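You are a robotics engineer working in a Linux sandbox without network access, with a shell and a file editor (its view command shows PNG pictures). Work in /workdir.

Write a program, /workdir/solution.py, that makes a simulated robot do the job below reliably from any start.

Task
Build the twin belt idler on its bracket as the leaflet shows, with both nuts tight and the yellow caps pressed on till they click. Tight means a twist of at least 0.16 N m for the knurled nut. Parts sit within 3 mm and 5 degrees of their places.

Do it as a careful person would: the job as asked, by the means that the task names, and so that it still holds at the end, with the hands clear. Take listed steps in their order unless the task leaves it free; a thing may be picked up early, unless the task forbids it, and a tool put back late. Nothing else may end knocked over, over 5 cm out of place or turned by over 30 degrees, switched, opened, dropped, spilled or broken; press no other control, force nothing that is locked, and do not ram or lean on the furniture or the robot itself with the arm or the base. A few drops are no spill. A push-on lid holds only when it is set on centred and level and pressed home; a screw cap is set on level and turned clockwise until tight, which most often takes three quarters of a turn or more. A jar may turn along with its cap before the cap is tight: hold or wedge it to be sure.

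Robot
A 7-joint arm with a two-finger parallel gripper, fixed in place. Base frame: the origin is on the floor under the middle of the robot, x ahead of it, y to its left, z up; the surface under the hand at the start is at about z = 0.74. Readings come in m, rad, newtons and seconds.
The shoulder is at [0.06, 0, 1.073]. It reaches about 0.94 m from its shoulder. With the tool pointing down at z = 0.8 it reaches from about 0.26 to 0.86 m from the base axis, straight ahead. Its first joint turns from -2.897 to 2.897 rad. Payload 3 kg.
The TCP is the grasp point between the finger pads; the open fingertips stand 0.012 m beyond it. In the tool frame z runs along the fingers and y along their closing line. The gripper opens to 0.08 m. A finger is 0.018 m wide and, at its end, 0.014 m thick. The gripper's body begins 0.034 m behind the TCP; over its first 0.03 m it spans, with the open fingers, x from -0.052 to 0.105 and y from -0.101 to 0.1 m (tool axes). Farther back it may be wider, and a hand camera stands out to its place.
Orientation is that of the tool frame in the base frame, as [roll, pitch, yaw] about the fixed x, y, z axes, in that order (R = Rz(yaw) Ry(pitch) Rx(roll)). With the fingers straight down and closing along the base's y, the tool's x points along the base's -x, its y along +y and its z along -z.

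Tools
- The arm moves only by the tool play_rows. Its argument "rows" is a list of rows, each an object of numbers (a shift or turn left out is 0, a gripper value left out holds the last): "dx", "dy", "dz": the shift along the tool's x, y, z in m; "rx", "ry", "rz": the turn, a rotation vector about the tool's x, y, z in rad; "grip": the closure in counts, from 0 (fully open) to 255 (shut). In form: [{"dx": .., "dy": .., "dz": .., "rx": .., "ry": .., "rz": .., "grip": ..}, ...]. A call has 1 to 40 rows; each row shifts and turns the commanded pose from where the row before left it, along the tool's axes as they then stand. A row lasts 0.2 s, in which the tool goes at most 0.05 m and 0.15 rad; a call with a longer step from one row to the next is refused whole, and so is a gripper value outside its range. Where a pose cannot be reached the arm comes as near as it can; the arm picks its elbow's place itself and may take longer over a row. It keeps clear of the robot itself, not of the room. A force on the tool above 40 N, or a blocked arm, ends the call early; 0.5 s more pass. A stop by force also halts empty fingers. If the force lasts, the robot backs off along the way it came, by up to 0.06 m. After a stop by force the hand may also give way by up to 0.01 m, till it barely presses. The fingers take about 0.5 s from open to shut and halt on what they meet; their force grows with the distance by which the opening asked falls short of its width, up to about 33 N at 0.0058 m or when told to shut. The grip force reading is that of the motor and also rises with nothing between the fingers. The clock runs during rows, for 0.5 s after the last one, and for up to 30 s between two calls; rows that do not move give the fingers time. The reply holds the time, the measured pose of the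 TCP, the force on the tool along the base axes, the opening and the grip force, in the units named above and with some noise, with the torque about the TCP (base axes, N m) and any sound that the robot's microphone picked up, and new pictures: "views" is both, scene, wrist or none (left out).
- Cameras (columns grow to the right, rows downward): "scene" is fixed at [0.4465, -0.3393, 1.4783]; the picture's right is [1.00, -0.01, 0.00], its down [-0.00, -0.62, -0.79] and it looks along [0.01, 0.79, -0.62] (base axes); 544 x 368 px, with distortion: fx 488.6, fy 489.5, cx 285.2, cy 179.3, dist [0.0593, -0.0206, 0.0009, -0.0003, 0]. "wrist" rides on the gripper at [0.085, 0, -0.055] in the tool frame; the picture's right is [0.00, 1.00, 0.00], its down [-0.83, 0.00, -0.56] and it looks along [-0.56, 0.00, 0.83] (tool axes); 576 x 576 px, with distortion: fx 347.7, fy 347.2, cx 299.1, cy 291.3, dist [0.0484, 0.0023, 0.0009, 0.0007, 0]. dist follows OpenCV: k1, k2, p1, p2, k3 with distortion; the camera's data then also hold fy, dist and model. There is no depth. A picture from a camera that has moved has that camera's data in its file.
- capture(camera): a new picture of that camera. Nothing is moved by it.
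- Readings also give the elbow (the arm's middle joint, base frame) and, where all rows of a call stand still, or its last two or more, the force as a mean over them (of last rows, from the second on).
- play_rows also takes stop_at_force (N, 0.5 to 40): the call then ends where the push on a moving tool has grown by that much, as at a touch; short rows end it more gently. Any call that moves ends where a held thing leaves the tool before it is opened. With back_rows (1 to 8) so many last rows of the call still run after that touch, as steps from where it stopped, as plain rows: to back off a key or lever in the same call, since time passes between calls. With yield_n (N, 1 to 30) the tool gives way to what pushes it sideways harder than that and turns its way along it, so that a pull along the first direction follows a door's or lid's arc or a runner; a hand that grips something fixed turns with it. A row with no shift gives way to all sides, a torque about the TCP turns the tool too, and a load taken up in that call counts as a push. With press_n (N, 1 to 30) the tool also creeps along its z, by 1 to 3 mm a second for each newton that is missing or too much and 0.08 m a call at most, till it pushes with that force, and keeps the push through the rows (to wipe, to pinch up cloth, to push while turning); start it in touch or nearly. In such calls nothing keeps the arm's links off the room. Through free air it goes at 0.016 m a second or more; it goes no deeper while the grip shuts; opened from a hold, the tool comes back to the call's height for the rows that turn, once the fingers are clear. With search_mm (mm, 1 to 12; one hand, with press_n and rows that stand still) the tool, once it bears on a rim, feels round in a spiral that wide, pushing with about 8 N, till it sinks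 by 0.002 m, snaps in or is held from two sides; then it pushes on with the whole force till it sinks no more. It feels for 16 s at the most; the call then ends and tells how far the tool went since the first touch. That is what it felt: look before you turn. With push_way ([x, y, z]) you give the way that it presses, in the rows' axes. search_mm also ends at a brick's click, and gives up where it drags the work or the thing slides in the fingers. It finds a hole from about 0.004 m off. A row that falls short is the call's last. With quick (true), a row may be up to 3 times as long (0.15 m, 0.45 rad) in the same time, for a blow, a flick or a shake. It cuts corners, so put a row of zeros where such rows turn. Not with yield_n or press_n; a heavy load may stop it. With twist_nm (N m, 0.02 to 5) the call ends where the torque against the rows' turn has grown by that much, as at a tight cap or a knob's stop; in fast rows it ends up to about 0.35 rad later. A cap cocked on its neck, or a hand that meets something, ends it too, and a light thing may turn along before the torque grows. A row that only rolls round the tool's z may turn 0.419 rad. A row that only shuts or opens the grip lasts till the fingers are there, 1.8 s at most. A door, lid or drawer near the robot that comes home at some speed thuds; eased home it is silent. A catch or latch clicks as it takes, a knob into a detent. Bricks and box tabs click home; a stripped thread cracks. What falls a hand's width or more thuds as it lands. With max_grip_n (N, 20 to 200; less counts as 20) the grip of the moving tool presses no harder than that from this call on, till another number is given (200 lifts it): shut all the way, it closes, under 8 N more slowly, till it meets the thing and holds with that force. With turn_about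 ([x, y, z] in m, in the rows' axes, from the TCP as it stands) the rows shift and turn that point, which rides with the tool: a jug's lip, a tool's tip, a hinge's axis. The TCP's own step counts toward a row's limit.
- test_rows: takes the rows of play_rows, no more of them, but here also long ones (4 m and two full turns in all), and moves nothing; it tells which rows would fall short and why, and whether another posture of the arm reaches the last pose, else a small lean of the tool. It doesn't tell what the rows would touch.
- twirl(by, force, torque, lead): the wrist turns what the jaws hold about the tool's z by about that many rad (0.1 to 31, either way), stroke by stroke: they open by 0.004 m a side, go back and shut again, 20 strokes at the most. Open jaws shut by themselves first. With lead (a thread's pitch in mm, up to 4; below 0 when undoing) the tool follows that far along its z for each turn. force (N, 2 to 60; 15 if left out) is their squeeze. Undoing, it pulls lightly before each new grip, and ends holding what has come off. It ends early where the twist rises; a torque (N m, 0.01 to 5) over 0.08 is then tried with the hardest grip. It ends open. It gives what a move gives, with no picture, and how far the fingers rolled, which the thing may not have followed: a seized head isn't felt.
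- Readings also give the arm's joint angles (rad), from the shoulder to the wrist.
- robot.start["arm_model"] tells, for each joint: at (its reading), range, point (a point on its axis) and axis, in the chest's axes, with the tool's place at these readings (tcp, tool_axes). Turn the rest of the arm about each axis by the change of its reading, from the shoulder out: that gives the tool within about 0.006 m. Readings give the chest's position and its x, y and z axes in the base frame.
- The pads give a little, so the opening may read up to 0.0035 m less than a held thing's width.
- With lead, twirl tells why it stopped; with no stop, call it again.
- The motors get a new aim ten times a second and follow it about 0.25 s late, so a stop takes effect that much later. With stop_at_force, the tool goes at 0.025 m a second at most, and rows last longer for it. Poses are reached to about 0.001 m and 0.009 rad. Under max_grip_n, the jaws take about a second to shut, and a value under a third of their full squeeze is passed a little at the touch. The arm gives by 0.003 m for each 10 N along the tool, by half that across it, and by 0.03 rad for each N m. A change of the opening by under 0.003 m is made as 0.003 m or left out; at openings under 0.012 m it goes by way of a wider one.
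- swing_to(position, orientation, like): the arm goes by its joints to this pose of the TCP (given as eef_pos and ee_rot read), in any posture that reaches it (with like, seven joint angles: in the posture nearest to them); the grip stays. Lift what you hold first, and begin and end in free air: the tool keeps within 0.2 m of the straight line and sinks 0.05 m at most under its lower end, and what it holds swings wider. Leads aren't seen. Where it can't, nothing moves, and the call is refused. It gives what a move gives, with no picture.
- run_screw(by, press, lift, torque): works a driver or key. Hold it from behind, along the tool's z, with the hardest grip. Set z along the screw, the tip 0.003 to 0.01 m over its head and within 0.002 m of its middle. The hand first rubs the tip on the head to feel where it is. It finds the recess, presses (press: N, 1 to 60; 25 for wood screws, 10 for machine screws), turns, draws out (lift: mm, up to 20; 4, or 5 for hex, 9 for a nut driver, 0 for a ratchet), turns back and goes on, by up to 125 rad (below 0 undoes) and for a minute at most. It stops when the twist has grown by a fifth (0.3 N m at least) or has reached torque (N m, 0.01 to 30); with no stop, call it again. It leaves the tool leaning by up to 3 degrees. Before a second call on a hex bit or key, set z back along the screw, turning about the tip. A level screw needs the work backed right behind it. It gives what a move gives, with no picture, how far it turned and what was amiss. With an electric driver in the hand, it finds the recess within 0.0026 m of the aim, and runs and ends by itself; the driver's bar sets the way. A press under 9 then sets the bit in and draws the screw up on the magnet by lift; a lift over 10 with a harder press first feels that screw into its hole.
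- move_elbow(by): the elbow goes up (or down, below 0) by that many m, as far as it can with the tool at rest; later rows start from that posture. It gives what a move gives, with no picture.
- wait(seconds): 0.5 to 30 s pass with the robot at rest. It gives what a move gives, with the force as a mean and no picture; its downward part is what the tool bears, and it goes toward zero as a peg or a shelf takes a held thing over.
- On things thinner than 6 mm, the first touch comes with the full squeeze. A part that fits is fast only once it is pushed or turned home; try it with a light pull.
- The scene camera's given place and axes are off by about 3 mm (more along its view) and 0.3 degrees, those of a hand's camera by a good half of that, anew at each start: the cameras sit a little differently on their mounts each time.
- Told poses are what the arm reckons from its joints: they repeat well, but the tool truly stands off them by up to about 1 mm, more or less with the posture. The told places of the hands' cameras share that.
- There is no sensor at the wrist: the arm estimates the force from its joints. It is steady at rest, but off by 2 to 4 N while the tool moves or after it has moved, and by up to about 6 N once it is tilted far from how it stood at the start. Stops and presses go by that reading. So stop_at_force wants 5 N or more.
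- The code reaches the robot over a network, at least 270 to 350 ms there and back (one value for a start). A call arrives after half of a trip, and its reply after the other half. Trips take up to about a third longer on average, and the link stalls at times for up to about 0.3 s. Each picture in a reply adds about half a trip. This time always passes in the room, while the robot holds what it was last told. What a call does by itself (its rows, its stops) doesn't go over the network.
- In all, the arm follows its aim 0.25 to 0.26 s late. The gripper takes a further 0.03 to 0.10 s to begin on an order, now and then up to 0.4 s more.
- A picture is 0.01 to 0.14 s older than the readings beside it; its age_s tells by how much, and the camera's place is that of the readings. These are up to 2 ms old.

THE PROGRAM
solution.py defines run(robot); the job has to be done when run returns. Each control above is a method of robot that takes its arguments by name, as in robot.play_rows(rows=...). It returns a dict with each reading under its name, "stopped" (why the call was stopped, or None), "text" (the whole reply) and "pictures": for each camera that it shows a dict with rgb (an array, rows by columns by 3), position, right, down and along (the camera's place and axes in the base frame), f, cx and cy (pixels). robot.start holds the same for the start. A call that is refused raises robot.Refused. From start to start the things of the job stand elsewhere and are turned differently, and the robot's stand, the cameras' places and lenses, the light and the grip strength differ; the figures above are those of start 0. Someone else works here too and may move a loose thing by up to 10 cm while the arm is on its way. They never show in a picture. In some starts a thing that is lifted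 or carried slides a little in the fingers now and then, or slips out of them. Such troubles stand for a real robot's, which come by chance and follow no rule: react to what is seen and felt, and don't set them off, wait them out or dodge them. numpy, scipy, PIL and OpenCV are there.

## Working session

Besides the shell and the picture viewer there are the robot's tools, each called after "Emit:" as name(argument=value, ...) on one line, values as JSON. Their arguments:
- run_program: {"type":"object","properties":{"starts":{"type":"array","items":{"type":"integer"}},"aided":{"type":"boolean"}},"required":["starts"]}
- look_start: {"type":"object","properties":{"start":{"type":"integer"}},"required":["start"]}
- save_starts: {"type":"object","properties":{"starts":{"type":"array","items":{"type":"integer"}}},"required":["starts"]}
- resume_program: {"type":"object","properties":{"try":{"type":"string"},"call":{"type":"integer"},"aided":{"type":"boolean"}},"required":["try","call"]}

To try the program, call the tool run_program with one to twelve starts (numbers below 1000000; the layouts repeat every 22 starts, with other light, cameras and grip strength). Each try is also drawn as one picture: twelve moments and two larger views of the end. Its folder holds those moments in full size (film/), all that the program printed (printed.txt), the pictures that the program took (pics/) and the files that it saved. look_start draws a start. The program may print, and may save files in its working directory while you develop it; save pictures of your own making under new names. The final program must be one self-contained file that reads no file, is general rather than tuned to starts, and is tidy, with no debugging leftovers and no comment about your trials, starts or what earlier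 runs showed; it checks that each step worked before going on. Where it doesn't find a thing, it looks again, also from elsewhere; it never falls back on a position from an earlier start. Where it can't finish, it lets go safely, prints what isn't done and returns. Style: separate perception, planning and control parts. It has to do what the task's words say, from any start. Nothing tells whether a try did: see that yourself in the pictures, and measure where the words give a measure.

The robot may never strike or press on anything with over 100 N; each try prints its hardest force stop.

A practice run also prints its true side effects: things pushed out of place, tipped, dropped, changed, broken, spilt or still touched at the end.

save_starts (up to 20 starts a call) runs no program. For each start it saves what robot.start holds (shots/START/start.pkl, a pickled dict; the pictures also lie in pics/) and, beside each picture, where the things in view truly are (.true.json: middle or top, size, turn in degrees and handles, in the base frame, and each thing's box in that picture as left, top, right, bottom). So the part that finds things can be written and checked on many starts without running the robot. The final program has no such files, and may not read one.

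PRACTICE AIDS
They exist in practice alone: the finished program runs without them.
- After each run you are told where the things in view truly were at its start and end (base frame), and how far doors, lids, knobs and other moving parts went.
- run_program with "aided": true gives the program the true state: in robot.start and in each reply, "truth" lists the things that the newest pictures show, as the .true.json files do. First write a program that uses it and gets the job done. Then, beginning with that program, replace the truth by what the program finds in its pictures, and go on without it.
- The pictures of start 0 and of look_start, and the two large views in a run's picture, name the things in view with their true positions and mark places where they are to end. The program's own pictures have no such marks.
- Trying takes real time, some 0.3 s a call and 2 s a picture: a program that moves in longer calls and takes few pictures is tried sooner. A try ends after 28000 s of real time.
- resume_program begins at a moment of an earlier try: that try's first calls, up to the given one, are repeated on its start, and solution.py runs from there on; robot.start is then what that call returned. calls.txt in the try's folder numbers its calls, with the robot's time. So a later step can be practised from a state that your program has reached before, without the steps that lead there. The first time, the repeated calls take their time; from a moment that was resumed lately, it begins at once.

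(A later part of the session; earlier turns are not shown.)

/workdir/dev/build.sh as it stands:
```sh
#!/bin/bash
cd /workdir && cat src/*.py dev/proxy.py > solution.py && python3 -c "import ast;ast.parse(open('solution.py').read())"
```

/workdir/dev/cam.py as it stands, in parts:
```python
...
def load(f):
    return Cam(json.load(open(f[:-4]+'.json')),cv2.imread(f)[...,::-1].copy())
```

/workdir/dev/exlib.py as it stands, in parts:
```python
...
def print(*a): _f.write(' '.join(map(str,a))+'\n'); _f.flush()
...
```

```bash
cd /workdir && cut -c1-220 runs/025_start8/log.txt; dev/build.sh
```

```text
pose Pose(tcp=array([0.4643, 0.4201, 0.941 ]), heading=np.float64(3.8431853071795863), lean=0.0) 3.0386240361855816
  #1 t334/1 4  [0.4639, 0.4202, 0.9911] F [-1.3, 1.6, -0.9] T -0.17 q7 0.843 w 0.0797 0.1 
  #2 t336/2 6  [0.3924, 0.3456, 1.0731] F [2.1, 2.4, 0.1] T -0.2 q7 0.827 w 0.0797 0.0 
  #3 t340/4 0 {'position': [0.3924, 0.3456, 1.0731], 'orientation': [-3.139, 0.004, -2.339], 'like': [0.8048647306393638, 0.0, 0.0, 2.1, 0.0, 1.0, 0.0]} [0.3921, 0.3456, 1.0732] F [-1.6, 1.2, 0.5] T -0.08 q7 -0.003 w 0.0
RELAX [0.791, -0.204, 0.016, 2.295, 0.002, 1.047, -0.003]
  #4 t343/6 8 {'views': 'wrist'} [0.5624, 0.4169, 0.9484] F [-2.8, 0.4, -0.9] T -0.13 q7 -0.007 w 0.0797 0.1 
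  #5 t345/7 6 {'views': 'wrist'} [0.6315, 0.4743, 0.8304] F [-1.2, 0.8, -0.9] T -0.35 q7 -0.005 w 0.0797 0.1 
```

Emit:
run_program(starts=[200,201,202,203,204,205,206,207,208,209,210,211])

```text
start 200: the program ran to its end; ended at 870 s after 317 calls; force stops 0; side effects: none; picture: runs/026_start200/film.png
truly, at the start (base frame, m): spacer ring middle [0.116, 0.685, 0.753], turned -13.0 degrees; ball bearing middle [0.126, 0.764, 0.753], turned -13.0 degrees; ball bearing middle [0.247, 0.737, 0.753], turned -13.0 degrees; distance tube middle [0.233, 0.658, 0.755], turned -13.0 degrees; plain pulley middle [0.724, 0.422, 0.764], turned -64.0 degrees; dust shield middle [0.651, 0.386, 0.753], turned -64.0 degrees; rubber mount middle [0.19, 0.832, 0.758], turned -13.0 degrees; mount liner middle [0.809, 0.274, 0.761], turned -64.0 degrees; spacer ring middle [0.174, 0.671, 0.753], turned -13.0 degrees; ball bearing middle [0.186, 0.751, 0.753], turned -13.0 degrees; ball bearing middle [0.307, 0.723, 0.753], turned -13.0 degrees; distance tube middle [0.286, 0.646, 0.755], turned -13.0 degrees; ribbed pulley middle [0.764, 0.341, 0.764], turned -64.0 degrees; dust shield middle [0.688, 0.31, 0.753], turned -64.0 degrees; rubber mount middle [0.278, 0.812, 0.758], turned -13.0 degrees; mount liner middle [0.755, 0.248, 0.761], turned -64.0 degrees
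truly, at the end (base frame, m): plain pulley middle [0.458, 0.589, 0.789], turned -41.0 degrees; dust shield middle [0.458, 0.588, 0.811], turned -42.0 degrees; rubber mount middle [0.422, 0.625, 0.76], turned -69.0 degrees; mount liner middle [0.422, 0.625, 0.766], turned -53.0 degrees; ribbed pulley middle [0.517, 0.529, 0.789], turned -41.0 degrees; dust shield middle [0.517, 0.529, 0.811], turned -41.0 degrees; rubber mount middle [0.554, 0.492, 0.76], turned -24.0 degrees; mount liner middle [0.554, 0.492, 0.766], turned -27.0 degrees; knurled nut middle [0.458, 0.588, 0.823], turned -44.0 degrees; thread cap middle [0.517, 0.529, 0.836], turned -40.0 degrees; knurled nut middle [0.517, 0.529, 0.823], turned -45.0 degrees; thread cap middle [0.458, 0.588, 0.836], turned -27.0 degrees; idler bracket middle [0.488, 0.558, 0.793], turned -45.0 degrees; idler leaflet middle [0.727, 0.666, 0.873], turned -44.0 degrees; pulley parts board middle [0.689, 0.316, 0.75], turned -64.0 degrees; bearing parts board middle [0.215, 0.739, 0.744], turned -13.0 degrees
right rubber mount: the rubber mount does not go on
left tube: the tube is no longer where it was
The idler is built: both nuts are tight and both caps have clicked.

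start 201: the program ran to its end; ended at 822 s after 295 calls; force stops 0; side effects: none; picture: runs/026_start201/film.png
truly, at the start (base frame, m): spacer ring middle [0.118, 0.724, 0.753], turned -43.0 degrees; ball bearing middle [0.167, 0.788, 0.753], turned -43.0 degrees; ball bearing middle [0.257, 0.703, 0.753], turned -43.0 degrees; distance tube middle [0.205, 0.642, 0.755], turned -43.0 degrees; plain pulley middle [0.701, 0.414, 0.764], turned -32.0 degrees; dust shield middle [0.658, 0.344, 0.753], turned -32.0 degrees; rubber mount middle [0.256, 0.813, 0.758], turned -43.0 degrees; mount liner middle [0.852, 0.335, 0.761], turned -32.0 degrees; spacer ring middle [0.161, 0.683, 0.753], turned -43.0 degrees; ball bearing middle [0.212, 0.745, 0.753], turned -43.0 degrees; ball bearing middle [0.302, 0.661, 0.753], turned -43.0 degrees; distance tube middle [0.245, 0.604, 0.755], turned -43.0 degrees; ribbed pulley middle [0.778, 0.367, 0.764], turned -32.0 degrees; dust shield middle [0.731, 0.3, 0.753], turned -32.0 degrees; rubber mount middle [0.322, 0.752, 0.758], turned -43.0 degrees; mount liner middle [0.821, 0.284, 0.761], turned -32.0 degrees
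truly, at the end (base frame, m): plain pulley middle [0.458, 0.588, 0.789], turned -9.0 degrees; dust shield middle [0.517, 0.529, 0.811], turned -13.0 degrees; rubber mount middle [0.421, 0.625, 0.76], turned -94.0 degrees; mount liner middle [0.421, 0.626, 0.766], turned -24.0 degrees; ribbed pulley middle [0.517, 0.528, 0.789], turned -10.0 degrees; dust shield middle [0.458, 0.588, 0.811], turned 0.0 degrees; rubber mount middle [0.554, 0.492, 0.76], turned -55.0 degrees; mount liner middle [0.554, 0.492, 0.766], turned 5.0 degrees; knurled nut middle [0.517, 0.529, 0.823], turned -10.0 degrees; thread cap middle [0.517, 0.529, 0.836], turned -1.0 degrees; knurled nut middle [0.458, 0.588, 0.823], turned 1.0 degrees; thread cap middle [0.458, 0.588, 0.836], turned 9.0 degrees; idler bracket middle [0.488, 0.558, 0.793], turned -45.0 degrees; idler leaflet middle [0.675, 0.751, 0.873], turned -46.0 degrees; pulley parts board middle [0.728, 0.306, 0.75], turned -32.0 degrees; bearing parts board middle [0.231, 0.721, 0.744], turned -43.0 degrees
right bearing: the bearing is no longer where it was
The idler is built: both nuts are tight and both caps have clicked.

start 202: the program ran to its end; ended at 1054 s after 343 calls; force stops 0; side effects: none; picture: runs/026_start202/film.png
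truly, at the start (base frame, m): spacer ring middle [0.123, 0.761, 0.753], turned -54.0 degrees; ball bearing middle [0.183, 0.814, 0.753], turned -54.0 degrees; ball bearing middle [0.256, 0.713, 0.753], turned -54.0 degrees; distance tube middle [0.193, 0.663, 0.755], turned -54.0 degrees; plain pulley middle [0.703, 0.408, 0.764], turned -68.0 degrees; dust shield middle [0.627, 0.378, 0.753], turned -68.0 degrees; rubber mount middle [0.276, 0.822, 0.758], turned -54.0 degrees; mount liner middle [0.777, 0.254, 0.761], turned -68.0 degrees; spacer ring middle [0.158, 0.712, 0.753], turned -54.0 degrees; ball bearing middle [0.22, 0.764, 0.753], turned -54.0 degrees; ball bearing middle [0.292, 0.663, 0.753], turned -54.0 degrees; distance tube middle [0.225, 0.619, 0.755], turned -54.0 degrees; ribbed pulley middle [0.736, 0.324, 0.764], turned -68.0 degrees; dust shield middle [0.658, 0.298, 0.753], turned -68.0 degrees; rubber mount middle [0.329, 0.748, 0.758], turned -54.0 degrees; mount liner middle [0.721, 0.232, 0.761], turned -68.0 degrees
truly, at the end (base frame, m): plain pulley middle [0.458, 0.589, 0.789], turned -38.0 degrees; dust shield middle [0.458, 0.589, 0.811], turned -47.0 degrees; rubber mount middle [0.421, 0.625, 0.76], turned -102.0 degrees; mount liner middle [0.421, 0.625, 0.766], turned -53.0 degrees; ribbed pulley middle [0.517, 0.529, 0.789], turned -45.0 degrees; dust shield middle [0.517, 0.529, 0.811], turned -46.0 degrees; rubber mount middle [0.553, 0.492, 0.76], turned -63.0 degrees; mount liner middle [0.553, 0.492, 0.766], turned -24.0 degrees; knurled nut middle [0.458, 0.589, 0.823], turned -49.0 degrees; thread cap middle [0.458, 0.589, 0.836], turned -37.0 degrees; knurled nut middle [0.517, 0.529, 0.823], turned -50.0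 degrees; thread cap middle [0.517, 0.529, 0.836], turned 144.0 degrees; idler bracket middle [0.487, 0.559, 0.793], turned -45.0 degrees; idler leaflet middle [0.582, 0.816, 0.873], turned -46.0 degrees; pulley parts board middle [0.66, 0.305, 0.75], turned -68.0 degrees; bearing parts board middle [0.234, 0.735, 0.744], turned -54.0 degrees
right liner: the arm did not get there (stopped in row 7: the held thing left the tool; the commanded pose is now the measured one)
right spacer: the arm did not get there (stopped in row 6: the held thing left the tool; the commanded pose is now the measured one)
left plain pulley: the arm did not get there (stopped in row 4: the held thing left the tool; the commanded pose is now the measured one)
left plain pulley: the arm did not get there (stopped in row 6: the held thing left the tool; the commanded pose is now the measured one)
left cap: the arm did not get there (stopped in row 6: the held thing left the tool; the commanded pose is now the measured one)
The idler is built: both nuts are tight and both caps have clicked.

start 203: the program ran to its end; ended at 813 s after 305 calls; force stops 0; side effects: none; picture: runs/026_start203/film.png
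truly, at the start (base frame, m): spacer ring middle [0.658, 0.501, 0.753], turned -113.0 degrees; ball bearing middle [0.734, 0.477, 0.753], turned -113.0 degrees; ball bearing middle [0.685, 0.363, 0.753], turned -113.0 degrees; distance tube middle [0.61, 0.391, 0.755], turned -113.0 degrees; plain pulley middle [0.711, -0.178, 0.764], turned -100.0 degrees; dust shield middle [0.63, -0.164, 0.753], turned -100.0 degrees; rubber mount middle [0.789, 0.401, 0.758], turned -113.0 degrees; mount liner middle [0.692, -0.348, 0.761], turned -100.0 degrees; spacer ring middle [0.634, 0.446, 0.753], turned -113.0 degrees; ball bearing middle [0.71, 0.42, 0.753], turned -113.0 degrees; ball bearing middle [0.66, 0.306, 0.753], turned -113.0 degrees; distance tube middle [0.588, 0.34, 0.755], turned -113.0 degrees; ribbed pulley middle [0.695, -0.267, 0.764], turned -100.0 degrees; dust shield middle [0.615, -0.247, 0.753], turned -100.0 degrees; rubber mount middle [0.753, 0.318, 0.758], turned -113.0 degrees; mount liner middle [0.633, -0.337, 0.761], turned -100.0 degrees
truly, at the end (base frame, m): plain pulley middle [0.741, 0.092, 0.789], turned -77.0 degrees; dust shield middle [0.74, 0.008, 0.811], turned -83.0 degrees; rubber mount middle [0.741, 0.144, 0.76], turned -159.0 degrees; mount liner middle [0.741, 0.144, 0.766], turned -78.0 degrees; ribbed pulley middle [0.74, 0.008, 0.789], turned -77.0 degrees; dust shield middle [0.74, 0.092, 0.811], turned -69.0 degrees; rubber mount middle [0.74, -0.044, 0.76], turned -119.0 degrees; mount liner middle [0.74, -0.044, 0.766], turned -55.0 degrees; knurled nut middle [0.74, 0.008, 0.823], turned -84.0 degrees; thread cap middle [0.74, 0.008, 0.836], turned -72.0 degrees; knurled nut middle [0.74, 0.092, 0.823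], turned -71.0 degrees; thread cap middle [0.74, 0.092, 0.836], turned -59.0 degrees; idler bracket middle [0.74, 0.05, 0.793], turned -90.0 degrees; idler leaflet middle [0.95, -0.082, 0.873], turned -97.0 degrees; pulley parts board middle [0.62, -0.243, 0.75], turned -100.0 degrees; bearing parts board middle [0.693, 0.393, 0.744], turned -113.0 degrees
right spacer: the arm did not get there (stopped in row 4: the held thing left the tool; the commanded pose is now the measured one)
The idler is built: both nuts are tight and both caps have clicked.

start 204: the program ran to its end; ended at 184 s after 57 calls; force stops 0; side effects: none; picture: runs/026_start204/film.png
truly, at the start (base frame, m): spacer ring middle [0.109, 0.694, 0.753], turned -22.0 degrees; ball bearing middle [0.132, 0.771, 0.753], turned -22.0 degrees; ball bearing middle [0.247, 0.724, 0.753], turned -22.0 degrees; distance tube middle [0.22, 0.649, 0.755], turned -22.0 degrees; plain pulley middle [0.692, 0.451, 0.764], turned -50.0 degrees; dust shield middle [0.629, 0.398, 0.753], turned -50.0 degrees; rubber mount middle [0.207, 0.827, 0.758], turned -22.0 degrees; mount liner middle [0.811, 0.328, 0.761], turned -50.0 degrees; spacer ring middle [0.165, 0.671, 0.753], turned -22.0 degrees; ball bearing middle [0.19, 0.748, 0.753], turned -22.0 degrees; ball bearing middle [0.304, 0.7, 0.753], turned -22.0 degrees; distance tube middle [0.271, 0.628, 0.755], turned -22.0 degrees; ribbed pulley middle [0.75, 0.382, 0.764], turned -50.0 degrees; dust shield middle [0.684, 0.333, 0.753], turned -50.0 degrees; rubber mount middle [0.291, 0.793, 0.758], turned -22.0 degrees; mount liner middle [0.765, 0.29, 0.761], turned -50.0 degrees
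truly, at the end (base frame, m): spacer ring middle [0.109, 0.694, 0.753], turned -23.0 degrees; ball bearing middle [0.133, 0.771, 0.753], turned -22.0 degrees; ball bearing middle [0.247, 0.724, 0.753], turned -23.0 degrees; distance tube middle [0.22, 0.649, 0.755], turned -23.0 degrees; plain pulley middle [0.692, 0.451, 0.764], turned -50.0 degrees; dust shield middle [0.629, 0.398, 0.753], turned -50.0 degrees; rubber mount middle [0.422, 0.625, 0.76], turned -71.0 degrees; mount liner middle [0.811, 0.328, 0.761], turned -50.0 degrees; spacer ring middle [0.165, 0.671, 0.753], turned -23.0 degrees; ball bearing middle [0.19, 0.748, 0.753], turned -23.0 degrees; ball bearing middle [0.304, 0.7, 0.753], turned -23.0 degrees; distance tube middle [0.271, 0.627, 0.755], turned -23.0 degrees; ribbed pulley middle [0.75, 0.382, 0.764], turned -50.0 degrees; dust shield middle [0.684, 0.333, 0.753], turned -50.0 degrees; rubber mount middle [0.555, 0.493, 0.76], turned 50.0 degrees; mount liner middle [0.765, 0.29, 0.761], turned -50.0 degrees
right rubber mount: the arm did not get there (stopped in row 17: the held thing left the tool; the commanded pose is now the measured one)
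left liner: the arm did not get there (out of reach)
left liner: the arm did not get there (out of reach)
left liner: the arm did not get there (out of reach)
left liner: the arm did not get there (out of reach)
left liner: the arm did not get there (out of reach)
left liner: the arm did not get there (out of reach)
Stopped: the left liner cannot be fitted. Not fitted: left liner, right liner, left spacer, right spacer, left bearing, right bearing, left tube, right tube, left plain pulley, right ribbed pulley, left bearing, right bearing, left shield, right shield, left nut, right nut, left cap, right cap.

start 205: the program ran to its end; ended at 780 s after 292 calls; force stops 0; side effects: none; picture: runs/026_start205/film.png
truly, at the start (base frame, m): spacer ring middle [0.104, 0.745, 0.753], turned -36.0 degrees; ball bearing middle [0.144, 0.815, 0.753], turned -36.0 degrees; ball bearing middle [0.245, 0.742, 0.753], turned -36.0 degrees; distance tube middle [0.201, 0.675, 0.755], turned -36.0 degrees; plain pulley middle [0.675, 0.389, 0.764], turned -42.0 degrees; dust shield middle [0.62, 0.328, 0.753], turned -42.0 degrees; rubber mount middle [0.23, 0.851, 0.758], turned -36.0 degrees; mount liner middle [0.81, 0.285, 0.761], turned -42.0 degrees; spacer ring middle [0.153, 0.71, 0.753], turned -36.0 degrees; ball bearing middle [0.195, 0.778, 0.753], turned -36.0 degrees; ball bearing middle [0.295, 0.706, 0.753], turned -36.0 degrees; distance tube middle [0.246, 0.643, 0.755], turned -36.0 degrees; ribbed pulley middle [0.742, 0.329, 0.764], turned -42.0 degrees; dust shield middle [0.684, 0.271, 0.753], turned -42.0 degrees; rubber mount middle [0.303, 0.798, 0.758], turned -36.0 degrees; mount liner middle [0.77, 0.24, 0.761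], turned -42.0 degrees
truly, at the end (base frame, m): plain pulley middle [0.458, 0.589, 0.789], turned -18.0 degrees; dust shield middle [0.517, 0.529, 0.811], turned -23.0 degrees; rubber mount middle [0.421, 0.626, 0.76], turned -92.0 degrees; mount liner middle [0.421, 0.626, 0.766], turned -32.0 degrees; ribbed pulley middle [0.517, 0.53, 0.789], turned -19.0 degrees; dust shield middle [0.458, 0.589, 0.811], turned -9.0 degrees; rubber mount middle [0.554, 0.493, 0.76], turned -52.0 degrees; mount liner middle [0.553, 0.493, 0.766], turned -4.0 degrees; knurled nut middle [0.517, 0.529, 0.823], turned -22.0 degrees; thread cap middle [0.517, 0.529, 0.836], turned -11.0 degrees; knurled nut middle [0.458, 0.589, 0.823], turned -9.0 degrees; thread cap middle [0.458, 0.589, 0.836], turned 0.0 degrees; idler bracket middle [0.488, 0.559, 0.793], turned -45.0 degrees; idler leaflet middle [0.702, 0.645, 0.873], turned -36.0 degrees; pulley parts board middle [0.683, 0.277, 0.75], turned -42.0 degrees; bearing parts board middle [0.217, 0.756, 0.744], turned -36.0 degrees
The idler is built: both nuts are tight and both caps have clicked.

start 206: the program ran to its end; ended at 732 s after 288 calls; force stops 0; side effects: none; picture: runs/026_start206/film.png
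truly, at the start (base frame, m): spacer ring middle [0.631, 0.476, 0.753], turned -100.0 degrees; ball bearing middle [0.711, 0.47, 0.753], turned -100.0 degrees; ball bearing middle [0.689, 0.348, 0.753], turned -100.0 degrees; distance tube middle [0.609, 0.358, 0.755], turned -100.0 degrees; plain pulley middle [0.809, -0.166, 0.764], turned -83.0 degrees; dust shield middle [0.727, -0.176, 0.753], turned -83.0 degrees; rubber mount middle [0.781, 0.408, 0.758], turned -100.0 degrees; mount liner middle [0.841, -0.334, 0.761], turned -83.0 degrees; spacer ring middle [0.62, 0.417, 0.753], turned -100.0 degrees; ball bearing middle [0.7, 0.409, 0.753], turned -100.0 degrees; ball bearing middle [0.677, 0.287, 0.753], turned -100.0 degrees; distance tube middle [0.599, 0.304, 0.755], turned -100.0 degrees; ribbed pulley middle [0.819, -0.255, 0.764], turned -83.0 degrees; dust shield middle [0.737, -0.26, 0.753], turned -83.0 degrees; rubber mount middle [0.765, 0.32, 0.758], turned -100.0 degrees; mount liner middle [0.781, -0.341, 0.761], turned -83.0 degrees
truly, at the end (base frame, m): plain pulley middle [0.741, 0.092, 0.789], turned -63.0 degrees; dust shield middle [0.74, 0.008, 0.811], turned -69.0 degrees; rubber mount middle [0.74, 0.144, 0.76], turned -145.0 degrees; mount liner middle [0.74, 0.143, 0.766], turned -72.0 degrees; ribbed pulley middle [0.74, 0.008, 0.789], turned -64.0 degrees; dust shield middle [0.74, 0.092, 0.811], turned -55.0 degrees; rubber mount middle [0.74, -0.044, 0.76], turned -105.0 degrees; mount liner middle [0.74, -0.044, 0.766], turned -45.0 degrees; knurled nut middle [0.74, 0.008, 0.823], turned -67.0 degrees; thread cap middle [0.74, 0.008, 0.836], turned -56.0 degrees; knurled nut middle [0.74, 0.092, 0.823], turned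 -54.0 degrees; thread cap middle [0.74, 0.092, 0.836], turned -45.0 degrees; idler bracket middle [0.74, 0.05, 0.793], turned -90.0 degrees; idler leaflet middle [1.01, -0.02, 0.873], turned -88.0 degrees; pulley parts board middle [0.741, -0.255, 0.75], turned -83.0 degrees; bearing parts board middle [0.689, 0.379, 0.744], turned -100.0 degrees
The idler is built: both nuts are tight and both caps have clicked.

start 207: the program ran to its end; ended at 791 s after 301 calls; force stops 0; side effects: none; picture: runs/026_start207/film.png
truly, at the start (base frame, m): spacer ring middle [0.613, 0.454, 0.753], turned -92.0 degrees; ball bearing middle [0.693, 0.46, 0.753], turned -92.0 degrees; ball bearing middle [0.689, 0.336, 0.753], turned -92.0 degrees; distance tube middle [0.609, 0.334, 0.755], turned -92.0 degrees; plain pulley middle [0.777, -0.233, 0.764], turned -109.0 degrees; dust shield middle [0.7, -0.205, 0.753], turned -109.0 degrees; rubber mount middle [0.771, 0.41, 0.758], turned -92.0 degrees; mount liner middle [0.732, -0.397, 0.761], turned -109.0 degrees; spacer ring middle [0.611, 0.394, 0.753], turned -92.0 degrees; ball bearing middle [0.691, 0.398, 0.753], turned -92.0 degrees; ball bearing middle [0.688, 0.274, 0.753], turned -92.0 degrees; distance tube middle [0.608, 0.279, 0.755], turned -92.0 degrees; ribbed pulley middle [0.747, -0.318, 0.764], turned -109.0 degrees; dust shield middle [0.671, -0.285, 0.753], turned -109.0 degrees; rubber mount middle [0.769, 0.32, 0.758], turned -92.0 degrees; mount liner middle [0.675, -0.377, 0.761], turned -109.0 degrees
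truly, at the end (base frame, m): plain pulley middle [0.739, 0.093, 0.789], turned -84.0 degrees; dust shield middle [0.739, 0.009, 0.811], turned -91.0 degrees; rubber mount middle [0.74, 0.144, 0.76], turned -143.0 degrees; mount liner middle [0.74, 0.144, 0.766], turned -90.0 degrees; ribbed pulley middle [0.74, 0.009, 0.789], turned -84.0 degrees; dust shield middle [0.739, 0.092, 0.811], turned -76.0 degrees; rubber mount middle [0.74, -0.043, 0.76], turned -97.0 degrees; mount liner middle [0.74, -0.043, 0.766], turned -66.0 degrees; knurled nut middle [0.739, 0.008, 0.823], turned -93.0 degrees; thread cap middle [0.739, 0.008, 0.836], turned -79.0 degrees; knurled nut middle [0.74, 0.092, 0.823], turned -78.0 degrees; thread cap middle [0.74, 0.092, 0.836], turned -70.0 degrees; idler bracket middle [0.739, 0.05, 0.793], turned -90.0 degrees; idler leaflet middle [0.995, 0.138, 0.873], turned -88.0 degrees; pulley parts board middle [0.677, -0.282, 0.75], turned -109.0 degrees; bearing parts board middle [0.685, 0.367, 0.744], turned -92.0 degrees
left spacer: the fingers missed the spacer
The idler is built: both nuts are tight and both caps have clicked.

start 208: the program ran to its end; ended at 760 s after 283 calls; force stops 0; side effects: none; picture: runs/026_start208/film.png
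truly, at the start (base frame, m): spacer ring middle [0.078, 0.694, 0.753], turned -39.0 degrees; ball bearing middle [0.122, 0.762, 0.753], turned -39.0 degrees; ball bearing middle [0.219, 0.684, 0.753], turned -39.0 degrees; distance tube middle [0.172, 0.619, 0.755], turned -39.0 degrees; plain pulley middle [0.731, 0.423, 0.764], turned -61.0 degrees; dust shield middle [0.66, 0.383, 0.753], turned -61.0 degrees; rubber mount middle [0.209, 0.794, 0.758], turned -39.0 degrees; mount liner middle [0.825, 0.281, 0.761], turned -61.0 degrees; spacer ring middle [0.125, 0.657, 0.753], turned -39.0 degrees; ball bearing middle [0.17, 0.723, 0.753], turned -39.0 degrees; ball bearing middle [0.267, 0.646, 0.753], turned -39.0 degrees; distance tube middle [0.215, 0.585, 0.755], turned -39.0 degrees; ribbed pulley middle [0.775, 0.345, 0.764], turned -61.0 degrees; dust shield middle [0.701, 0.309, 0.753], turned -61.0 degrees; rubber mount middle [0.28, 0.738, 0.758], turned -39.0 degrees; mount liner middle [0.772, 0.252, 0.761], turned -61.0 degrees
truly, at the end (base frame, m): plain pulley middle [0.458, 0.588, 0.789], turned -39.0 degrees; dust shield middle [0.517, 0.529, 0.811], turned -45.0 degrees; rubber mount middle [0.422, 0.625, 0.76], turned -94.0 degrees; mount liner middle [0.422, 0.625, 0.766], turned -50.0 degrees; ribbed pulley middle [0.518, 0.528, 0.789], turned -35.0 degrees; dust shield middle [0.458, 0.588, 0.811], turned -31.0 degrees; rubber mount middle [0.554, 0.492, 0.76], turned -50.0 degrees; mount liner middle [0.554, 0.492, 0.766], turned -24.0 degrees; knurled nut middle [0.458, 0.588, 0.823], turned -39.0 degrees; thread cap middle [0.517, 0.529, 0.836], turned -34.0 degrees; knurled nut middle [0.517, 0.529, 0.823], turned -40.0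 degrees; thread cap middle [0.458, 0.588, 0.836], turned -23.0 degrees; idler bracket middle [0.488, 0.558, 0.793], turned -45.0 degrees; idler leaflet middle [0.665, 0.751, 0.873], turned -42.0 degrees; pulley parts board middle [0.702, 0.315, 0.75], turned -61.0 degrees; bearing parts board middle [0.192, 0.7, 0.744], turned -39.0 degrees
left plain pulley: the arm did not get there (stopped in row 4: the held thing left the tool; the commanded pose is now the measured one)
The idler is built: both nuts are tight and both caps have clicked.

start 209: the program ran to its end; ended at 817 s after 298 calls; force stops 0; side effects: none; picture: runs/026_start209/film.png
truly, at the start (base frame, m): spacer ring middle [0.078, 0.663, 0.753], turned -16.0 degrees; ball bearing middle [0.092, 0.743, 0.753], turned -16.0 degrees; ball bearing middle [0.212, 0.709, 0.753], turned -16.0 degrees; distance tube middle [0.194, 0.631, 0.755], turned -16.0 degrees; plain pulley middle [0.641, 0.399, 0.764], turned -43.0 degrees; dust shield middle [0.584, 0.339, 0.753], turned -43.0 degrees; rubber mount middle [0.16, 0.806, 0.758], turned -16.0 degrees; mount liner middle [0.772, 0.291, 0.761], turned -43.0 degrees; spacer ring middle [0.136, 0.647, 0.753], turned -16.0 degrees; ball bearing middle [0.152, 0.726, 0.753], turned -16.0 degrees; ball bearing middle [0.271, 0.692, 0.753], turned -16.0 degrees; distance tube middle [0.247, 0.616, 0.755], turned -16.0 degrees; ribbed pulley middle [0.706, 0.337, 0.764], turned -43.0 degrees; dust shield middle [0.646, 0.281, 0.753], turned -43.0 degrees; rubber mount middle [0.247, 0.782, 0.758], turned -16.0 degrees; mount liner middle [0.731, 0.247, 0.761], turned -43.0 degrees
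truly, at the end (base frame, m): plain pulley middle [0.457, 0.588, 0.789], turned -22.0 degrees; dust shield middle [0.517, 0.529, 0.811], turned -27.0 degrees; rubber mount middle [0.554, 0.492, 0.76], turned -35.0 degrees; mount liner middle [0.421, 0.625, 0.766], turned -33.0 degrees; ribbed pulley middle [0.517, 0.529, 0.789], turned -22.0 degrees; dust shield middle [0.458, 0.588, 0.811], turned -13.0 degrees; rubber mount middle [0.421, 0.625, 0.76], turned -26.0 degrees; mount liner middle [0.553, 0.492, 0.766], turned -9.0 degrees; knurled nut middle [0.517, 0.529, 0.823], turned -27.0 degrees; thread cap middle [0.517, 0.529, 0.836], turned -14.0 degrees; knurled nut middle [0.458, 0.588, 0.823], turned -13.0 degrees; thread cap middle [0.458, 0.588, 0.836], turned -3.0 degrees; idler bracket middle [0.487, 0.558, 0.793], turned -45.0 degrees; idler leaflet middle [0.66, 0.688, 0.873], turned -40.0 degrees; pulley parts board middle [0.645, 0.287, 0.75], turned -43.0 degrees; bearing parts board middle [0.181, 0.712, 0.744], turned -16.0 degrees
left rubber mount: the rubber mount is no longer where it was
The idler is built: both nuts are tight and both caps have clicked.

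start 210: the program ran to its end; ended at 715 s after 281 calls; force stops 0; side effects: none; picture: runs/026_start210/film.png
truly, at the start (base frame, m): spacer ring middle [0.123, 0.686, 0.753], turned -27.0 degrees; ball bearing middle [0.153, 0.761, 0.753], turned -27.0 degrees; ball bearing middle [0.263, 0.703, 0.753], turned -27.0 degrees; distance tube middle [0.23, 0.63, 0.755], turned -27.0 degrees; plain pulley middle [0.672, 0.419, 0.764], turned -55.0 degrees; dust shield middle [0.605, 0.372, 0.753], turned -55.0 degrees; rubber mount middle [0.233, 0.809, 0.758], turned -27.0 degrees; mount liner middle [0.78, 0.287, 0.761], turned -55.0 degrees; spacer ring middle [0.176, 0.658, 0.753], turned -27.0 degrees; ball bearing middle [0.208, 0.732, 0.753], turned -27.0 degrees; ball bearing middle [0.318, 0.675, 0.753], turned -27.0 degrees; distance tube middle [0.278, 0.605, 0.755], turned -27.0 degrees; ribbed pulley middle [0.724, 0.345, 0.764], turned -55.0 degrees; dust shield middle [0.654, 0.302, 0.753], turned -55.0 degrees; rubber mount middle [0.312, 0.768, 0.758], turned -27.0 degrees; mount liner middle [0.731, 0.252, 0.761], turned -55.0 degrees
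truly, at the end (base frame, m): plain pulley middle [0.459, 0.588, 0.789], turned -33.0 degrees; dust shield middle [0.518, 0.528, 0.811], turned -40.0 degrees; rubber mount middle [0.423, 0.625, 0.76], turned -80.0 degrees; mount liner middle [0.423, 0.625, 0.766], turned -52.0 degrees; ribbed pulley middle [0.519, 0.529, 0.789], turned -33.0 degrees; dust shield middle [0.459, 0.588, 0.811], turned -25.0 degrees; rubber mount middle [0.554, 0.492, 0.76], turned -37.0 degrees; mount liner middle [0.554, 0.492, 0.766], turned -19.0 degrees; knurled nut middle [0.518, 0.529, 0.823], turned -42.0 degrees; thread cap middle [0.518, 0.529, 0.836], turned -29.0 degrees; knurled nut middle [0.459, 0.588, 0.823], turned -29.0 degrees; thread cap middle [0.459, 0.588, 0.836], turned -3.0 degrees; idler bracket middle [0.488, 0.558, 0.793], turned -45.0 degrees; idler leaflet middle [0.628, 0.766, 0.873], turned -54.0 degrees; pulley parts board middle [0.655, 0.308, 0.75], turned -55.0 degrees; bearing parts board middle [0.233, 0.713, 0.744], turned -27.0 degrees
The idler is built: both nuts are tight and both caps have clicked.

start 211: the program ran to its end; ended at 797 s after 294 calls; force stops 0; side effects: none; picture: runs/026_start211/film.png
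truly, at the start (base frame, m): spacer ring middle [0.142, 0.755, 0.753], turned -50.0 degrees; ball bearing middle [0.198, 0.813, 0.753], turned -50.0 degrees; ball bearing middle [0.278, 0.717, 0.753], turned -50.0 degrees; distance tube middle [0.219, 0.663, 0.755], turned -50.0 degrees; plain pulley middle [0.671, 0.425, 0.764], turned -46.0 degrees; dust shield middle [0.613, 0.368, 0.753], turned -46.0 degrees; rubber mount middle [0.29, 0.827, 0.758], turned -50.0 degrees; mount liner middle [0.799, 0.311, 0.761], turned -46.0 degrees; spacer ring middle [0.18, 0.709, 0.753], turned -50.0 degrees; ball bearing middle [0.238, 0.765, 0.753], turned -50.0 degrees; ball bearing middle [0.317, 0.67, 0.753], turned -50.0 degrees; distance tube middle [0.254, 0.621, 0.755], turned -50.0 degrees; ribbed pulley middle [0.734, 0.36, 0.764], turned -46.0 degrees; dust shield middle [0.672, 0.307, 0.753], turned -46.0 degrees; rubber mount middle [0.348, 0.758, 0.758], turned -50.0 degrees; mount liner middle [0.756, 0.27, 0.761], turned -46.0 degrees
truly, at the end (base frame, m): plain pulley middle [0.458, 0.588, 0.789], turned -25.0 degrees; dust shield middle [0.517, 0.529, 0.811], turned -32.0 degrees; rubber mount middle [0.421, 0.625, 0.76], turned -98.0 degrees; mount liner middle [0.421, 0.625, 0.766], turned -38.0 degrees; ribbed pulley middle [0.517, 0.529, 0.789], turned -24.0 degrees; dust shield middle [0.458, 0.588, 0.811], turned -16.0 degrees; rubber mount middle [0.553, 0.492, 0.76], turned -56.0 degrees; mount liner middle [0.553, 0.492, 0.766], turned -8.0 degrees; knurled nut middle [0.517, 0.529, 0.823], turned -30.0 degrees; thread cap middle [0.517, 0.529, 0.836], turned -19.0 degrees; knurled nut middle [0.458, 0.588, 0.823], turned -18.0 degrees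; thread cap middle [0.458, 0.588, 0.836], turned -8.0 degrees; idler bracket middle [0.488, 0.559, 0.793], turned -45.0 degrees; idler leaflet middle [0.602, 0.803, 0.873], turned -43.0 degrees; pulley parts board middle [0.671, 0.313, 0.75], turned -46.0 degrees; bearing parts board middle [0.254, 0.738, 0.744], turned -50.0 degrees
right bearing: the bearing is no longer where it was
right bearing: the arm did not get there (stopped in row 6: the held thing left the tool; the commanded pose is now the measured one)
The idler is built: both nuts are tight and both caps have clicked.
```

```bash
cd /workdir; sed -n '33,85p' runs/026_start204/log.txt | cut -c1-250; python3 - <<'E'
import pickle,glob,numpy as np
np.set_printoptions(precision=2,suppress=True,linewidth=200)
L=pickle.load(open('runs/026_start204/log.pkl','rb'))
for i,e in enumerate(L[:32]):
    if i>17: print(i,np.array(e['joint angles']),np.array(e['eef_pos']),np.array(e['ee_rot']))
E
```

```text
  #20 t64/63 4  [0.2906, 0.7904, 0.8029] F [-2.2, 2.0, 2.3] T -0.16 q7 -2.592 w 0.0425 0.0 
  #21 t67/65 9 {'stop_at_force': 8} [0.2914, 0.79, 0.7735] F [-1.9, 1.8, 1.6] T -0.05 q7 -2.585 w 0.0425 0.0 
lower 0.4 []
  #22 t68/68 2 {'views': 'wrist'} [0.2914, 0.79, 0.7738] F [-2.4, 1.8, 0.9] T -0.14 q7 -2.585 w 0.0277 3.6 
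hold rubber mount d [ 0.5685 -0.004   0.6559] tilt 0.000 score 0.64 px 3.2
  #23 t73/74 18 {'views': 'wrist'} [0.5526, 0.49, 0.8016] F [-1.7, 1.7, 3.1] T -0.18 q7 -2.826 w 0.0265 0.1 ['stopped in row 17: the held thing left the tool; the commanded pose is now the measured one']
TROUBLE the arm did not get there (stopped in row 17: the held thing left the tool; the commanded pose is now the measured one)
  #24 t74/75 2  [0.5525, 0.4897, 0.8015] F [-1.4, 1.6, 1.8] T -0.03 q7 -2.822 w 0.0425 0.0 
  #25 t76/76 4  [0.5524, 0.4899, 0.8715] F [-4.0, 1.2, 2.3] T -0.31 q7 -2.875 w 0.0425 0.1 
  #26 t83/80 32 {'views': 'wrist'} [0.5431, 0.4238, 0.8747] F [-0.3, 1.4, 2.6] T -0.27 q7 -0.169 w 0.0801 0.0 
refit [-0.2494  0.1396 -0.0986] -0.0020 0.87
  #27 t85/81 4 {'views': 'wrist'} [0.4871, 0.4802, 0.8755] F [-0.9, 2.1, 1.4] T -0.24 q7 -0.031 w 0.0801 0.0 
refit [-0.1655  0.0778  0.0896] -0.0001 0.90
OVER right rubber mount [-0.2159  0.397   8.7416] 0.50
RESCUE
  #28 t89/86 11 {'views': 'wrist'} [0.5549, 0.4919, 0.832] F [-0.1, 2.7, 2.4] T 0.03 q7 0.731 w 0.042 0.1 
hover [-1.0623  4.3345 -0.0804] 0.51
  #29 t91/87 5  [0.5537, 0.4959, 0.8122] F [-0.9, 1.4, 0.9] T 0.08 q7 0.733 w 0.042 0.0 
  #30 t94/88 9 {'stop_at_force': 8} [0.5539, 0.4962, 0.7825] F [-0.8, 1.3, 3.2] T 0.13 q7 0.726 w 0.042 0.1 
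lower 0.1 []
  #31 t95/90 2 {'views': 'wrist'} [0.554, 0.4962, 0.7826] F [-0.8, 1.3, 3.2] T 0.13 q7 0.726 w 0.0277 5.4 
PARK Pose(tcp=array([0.3569, 0.479 , 0.7643]), heading=np.float64(4.157453600597216), lean=np.float64(0.05900000488361605)) 0.05900000488361605
  #32 t100/94 18  [0.3571, 0.4792, 0.7794] F [-1.1, 2.2, 1.7] T 0.04 q7 -0.087 w 0.0277 5.6 
  #33 t102/95 6 {'stop_at_force': 8} [0.3575, 0.4798, 0.7666] F [-0.6, 2.9, 6.9] T 0.19 q7 -0.091 w 0.0279 5.3 
lower 2.3 []
  #34 t103/97 3 {'stop_at_force': 8} [0.3569, 0.4799, 0.7652] F [-3.2, 3.9, 5.1] T 0.21 q7 -0.094 w 0.0277 6.0 
lower 0.9 []
  #35 t105/98 2  [0.3572, 0.4791, 0.7632] F [-2.4, 2.7, 1.7] T 0.15 q7 -0.096 w 0.0417 0.1 
  #36 t106/99 5  [0.3574, 0.478, 0.8681] F [-2.5, 2.4, 1.2] T -0.15 q7 -0.054 w 0.0417 0.0 
  #37 t109/101 6 {'views': 'wrist'} [0.3605, 0.3708, 0.9396] F [-0.7, 1.8, 0.7] T -0.11 q7 -0.127 w 0.0797 0.1 
  #38 t110/102 4 {'views': 'wrist'} [0.3191, 0.418, 0.8998] F [-0.9, 0.6, 1.4] T -0.02 q7 -0.014 w 0.0797 0.2 
  #39 t112/104 4 {'views': 'wrist'} [0.2592, 0.4343, 0.9403] F [-1.8, 1.4, 0.7] T 0.03 q7 0.129 w 0.0797 0.0 
ROUND rubber mount [0.3572 0.4791 0.7402] (array([0.3635, 0.4775, 0.7504]), 'tilt 0.00 score 0.81')
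TAKE right rubber mount [0.3635 0.4775 0.7402]
  #40 t148/167 29 {'views': 'wrist'} [0.3614, 0.4767, 0.815] F [-0.8, 0.6, 3.3] T 0.03 q7 -0.728 w 0.0417 0.0 
hover [0.5308 0.56   0.1585] 0.92
  #41 t150/168 4  [0.3622, 0.4774, 0.7958] F [-3.2, 2.5, -0.1] T -0.08 q7 -0.668 w 0.0417 0.0 
  #42 t152/169 9 {'stop_at_force': 8} [0.3623, 0.4766, 0.7652] F [-2.4, 0.8, 1.9] T 0.07 q7 -0.595 w 0.0417 0.1 
lower -0.2 []
  #43 t154/172 2 {'views': 'wrist'} [0.3623, 0.4765, 0.7654] F [-2.4, 0.8, 1.9] T 0.08 q7 -0.595 w 0.0245 24.4 ['stopped in row 2: the held thing left the tool; the commanded pose is now the measured one']
hold rubber mount d [0.5749 0.0718 0.3537] tilt 0.000 score 0.55 px 2.3
  #44 t158/176 13 {'views': 'wrist'} [0.554, 0.4894, 0.799] F [-1.7, 1.2, 1.5] T -0.16 q7 -1.375 w 0.0245 24.5 
hold rubber mount d [-3.5275 -0.217   2.3733] tilt -0.027 score 0.74 px 2.6
SLID
refit [0.5898 0.7625 0.1461] -0.0007 0.94
  #45 t160/178 3  [0.5554, 0.4913, 0.7961] F [-4.2, 2.8, 0.9] T -0.37 q7 -1.285 w 0.0245 24.3 
  #46 t162/180 6 {'stop_at_force': 8} [0.5553, 0.4915, 0.7875] F [-1.7, 3.4, 2.2] T 0.0 q7 -1.3 w 0.0245 24.9 ['stopped in row 4: the force on the tool changed by as much as was asked; the commanded pose now lies on the ro']
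lower 8.3 []
  #47 t168/190 28  [0.5552, 0.4912, 0.7858] F [-4.6, 0.4, 4.8] T -0.19 q7 -1.307 w 0.0245 24.9 
  #48 t170/193 4 {'stop_at_force': 8} [0.5557, 0.4913, 0.7785] F [-2.5, 1.3, 0.7] T -0.26 q7 -1.321 w 0.0245 24.8 
lower -0.7 [0.003]
INSERT right rubber mount 0 wind 6.58 release -12.0 reached -12.7 [ 0.0371 -0.7651 -0.6501]
  #49 t171/194 2  [0.5555, 0.4918, 0.779] F [-3.3, 1.1, 1.8] T -0.24 q7 -1.318 w 0.0415 0.1 
18 [ 1.13  0.65 -0.11  1.79 -0.94  0.34 -1.68] [0.42 0.62 0.87] [-3.14 -0.6   0.44]
19 [ 0.96  1.08  0.38  1.32 -0.86  0.26 -2.6 ] [0.29 0.79 0.82] [-3.14 -0.6   1.29]
20 [ 0.98  1.13  0.37  1.28 -0.87  0.24 -2.59] [0.29 0.79 0.8 ] [-3.14 -0.6   1.29]
21 [ 0.99  1.19  0.34  1.23 -0.88  0.22 -2.58] [0.29 0.79 0.77] [-3.14 -0.6   1.29]
22 [ 0.99  1.19  0.34  1.23 -0.88  0.22 -2.58] [0.29 0.79 0.77] [-3.14 -0.6   1.29]
23 [ 0.35  0.84  0.31  1.87 -0.87 -0.1  -2.83] [0.55 0.49 0.8 ] [ 3.14 -0.6   1.08]
24 [ 0.36  0.84  0.31  1.87 -0.87 -0.1  -2.82] [0.55 0.49 0.8 ] [ 3.14 -0.6   1.08]
25 [ 0.18  0.72  0.52  1.95 -0.85  0.03 -2.88] [0.55 0.49 0.87] [ 3.14 -0.6   1.08]
26 [ 0.93  0.54 -0.22  1.85  0.17  0.76 -0.17] [0.54 0.42 0.87] [ 3.14  0.   -2.36]
27 [ 1.02  0.54 -0.19  1.85  0.14  0.76 -0.03] [0.49 0.48 0.88] [-3.14  0.   -2.36]
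28 [ 1.03  0.8  -0.32  1.54  0.35  0.9   0.73] [0.55 0.49 0.83] [-3.14 -0.06  2.98]
29 [ 1.03  0.84 -0.3   1.52  0.36  0.87  0.73] [0.55 0.5  0.81] [-3.14 -0.06  2.98]
30 [ 1.01  0.9  -0.29  1.5   0.37  0.83  0.73] [0.55 0.5  0.78] [-3.14 -0.06  2.98]
31 [ 1.01  0.9  -0.29  1.5   0.37  0.83  0.73] [0.55 0.5  0.78] [-3.14 -0.06  2.98]
```

```bash
cd /workdir && sed -n '86,96p' runs/026_start204/log.txt | cut -c1-270; python3 - <<'E'
import pickle,glob,numpy as np
np.set_printoptions(precision=2,suppress=True,linewidth=200)
L=pickle.load(open('runs/026_start204/log.pkl','rb'))
for i,e in enumerate(L[:54]):
    if i>38: print(i,np.array(e['joint angles']),np.array(e['eef_pos']),np.array(e['ee_rot']))
for f in sorted(glob.glob('runs/026_*/log.pkl')):
    L=pickle.load(open(f,'rb'))
    Q=np.array([e['joint angles'] for e in L if 'joint angles' in e])
    print(f[5:-8],len(Q),Q.min(0),Q.max(0))
E
```

```text
  #50 t174/196 7 {'views': 'wrist'} [0.5559, 0.491, 0.8715] F [-2.3, 3.5, 3.1] T -0.25 q7 -1.018 w 0.0415 0.0 
SEAT right rubber mount [ 0.5059  0.2004 -0.3816] 0.92
TAKE left liner [0.8106 0.3268 0.7482]
  #51 t176/198 12 {'views': 'wrist'} [0.6649, 0.4183, 0.8701] F [-3.2, 2.2, 3.0] T -0.16 q7 -0.438 w 0.0335 0.2 ['out of reach, approached as far as the arm can: row 4 (row 4: joint 5, 6 at its end (1 is at the shoulder); sh']
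TROUBLE the arm did not get there (out of reach)
  #52 t177/200 32 {'views': 'wrist'} [0.6629, 0.414, 0.8742] F [-3.3, 1.7, 1.8] T -0.29 q7 -0.262 w 0.0799 0.0 ['out of reach, approached as far as the arm can: row 3 (row 3: joint 5, 6 at its end (1 is at the shoulder); sh']
TROUBLE the arm did not get there (out of reach)
  #53 t179/202 29 {'views': 'wrist'} [0.6604, 0.4111, 0.8744] F [-2.0, -1.0, 1.2] T 0.01 q7 -0.351 w 0.0799 0.2 ['out of reach, approached as far as the arm can: row 1 (row 1: joint 5, 6 at its end (1 is at the shoulder); sh']
TROUBLE the arm did not get there (out of reach)
  #54 t180/203 28 {'views': 'wrist'} [0.6577, 0.409, 0.8748] F [-1.6, 1.8, 3.0] T -0.14 q7 -0.436 w 0.0799 0.1 ['out of reach, approached as far as the arm can: row 1 (row 1: joint 5, 6 at its end (1 is at the shoulder); sh']
TROUBLE the arm did not get there (out of reach)
39 [ 1.19 -0.01 -0.05  2.45 -0.    0.69  0.13] [0.26 0.43 0.94] [-3.14  0.   -2.13]
40 [ 1.06  0.5  -0.13  2.12 -2.18  0.09 -0.73] [0.36 0.48 0.81] [-3.14 -0.6   0.7 ]
41 [ 1.01  0.55 -0.08  2.09 -2.25  0.13 -0.67] [0.36 0.48 0.8 ] [-3.14 -0.6   0.7 ]
42 [ 0.96  0.62 -0.02  2.06 -2.33  0.18 -0.59] [0.36 0.48 0.77] [-3.14 -0.6   0.7 ]
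43 [ 0.96  0.62 -0.02  2.06 -2.33  0.18 -0.59] [0.36 0.48 0.77] [-3.14 -0.6   0.7 ]
44 [ 0.74  0.95 -0.2   1.43 -2.02 -0.43 -1.38] [0.55 0.49 0.8 ] [ 3.14 -0.6   1.08]
45 [ 0.81  0.99 -0.28  1.36 -2.04 -0.49 -1.28] [0.56 0.49 0.8 ] [ 3.14 -0.58  1.08]
46 [ 0.8   1.   -0.27  1.36 -2.03 -0.48 -1.3 ] [0.56 0.49 0.79] [ 3.14 -0.58  1.08]
47 [ 0.79  1.   -0.27  1.35 -2.03 -0.48 -1.31] [0.56 0.49 0.79] [-3.14 -0.58  1.08]
48 [ 0.78  1.02 -0.26  1.35 -2.02 -0.47 -1.32] [0.56 0.49 0.78] [ 3.14 -0.58  1.08]
49 [ 0.79  1.02 -0.26  1.35 -2.02 -0.47 -1.32] [0.56 0.49 0.78] [ 3.14 -0.58  1.08]
50 [ 0.81  0.87 -0.27  1.32 -2.3  -0.57 -1.02] [0.56 0.49 0.87] [ 3.14 -0.58  1.08]
51 [ 0.55  1.   -0.01  1.   -2.86 -0.57 -0.44] [0.66 0.42 0.87] [-3.14 -0.6   0.79]
52 [ 0.64  0.98 -0.14  1.03 -2.86 -0.57 -0.26] [0.66 0.41 0.87] [ 3.13 -0.58  0.67]
53 [ 0.6   0.97 -0.09  1.04 -2.85 -0.57 -0.35] [0.66 0.41 0.87] [-3.14 -0.57  0.72]
026_start200 318 [ 0.05 -0.01 -1.01  0.9  -1.32 -0.54 -2.8 ] [1.95 1.26 0.74 2.46 0.21 1.51 1.69]
026_start201 296 [ 0.01 -0.62 -0.09  0.97 -1.42 -0.09 -2.84] [1.24 1.34 0.77 2.63 0.1  1.51 1.71]
026_start202 344 [ 0.14 -0.12 -0.62  0.91 -2.2  -0.26 -2.88] [1.35 1.36 0.75 2.46 0.24 1.51 2.07]
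026_start203 306 [-0.85 -0.52 -0.45  0.89 -1.35 -0.44 -2.98] [0.69 1.36 0.77 2.63 0.12 1.43 1.7 ]
026_start204 58 [ 0.18 -0.17 -0.44  1.   -2.86 -0.58 -2.88] [1.39 1.25 0.52 2.45 0.37 1.52 1.31]
026_start205 293 [ 0.13 -0.36 -0.49  0.88 -1.03 -0.15 -2.9 ] [1.45 1.38 0.6  2.44 0.33 1.51 1.6 ]
026_start206 289 [-0.87 -0.35 -0.21  1.06 -1.52 -0.13 -2.94] [0.52 1.28 0.72 2.52 0.2  1.43 1.67]
026_start207 302 [-0.76 -0.01 -0.65  0.91 -0.79 -0.17 -3.17] [0.91 1.23 0.62 2.24 0.58 1.45 1.44]
026_start208 284 [ 0.07 -0.07 -0.29  1.02 -1.31 -0.11 -2.87] [1.34 1.16 0.72 2.16 0.18 1.51 1.67]
026_start209 299 [ 0.14 -0.51 -0.49  1.04 -1.04 -0.16 -2.89] [1.51 1.08 0.64 2.53 0.28 1.51 1.62]
026_start210 282 [-0.05 -0.09 -0.07  1.02 -1.46 -0.07 -2.77] [1.24 1.27 0.8  2.31 0.06 1.51 1.74]
026_start211 295 [ 0.19 -0.5  -0.53  0.93 -0.91 -0.15 -2.96] [1.48 1.31 0.52 2.7  0.46 1.52 1.52]
```

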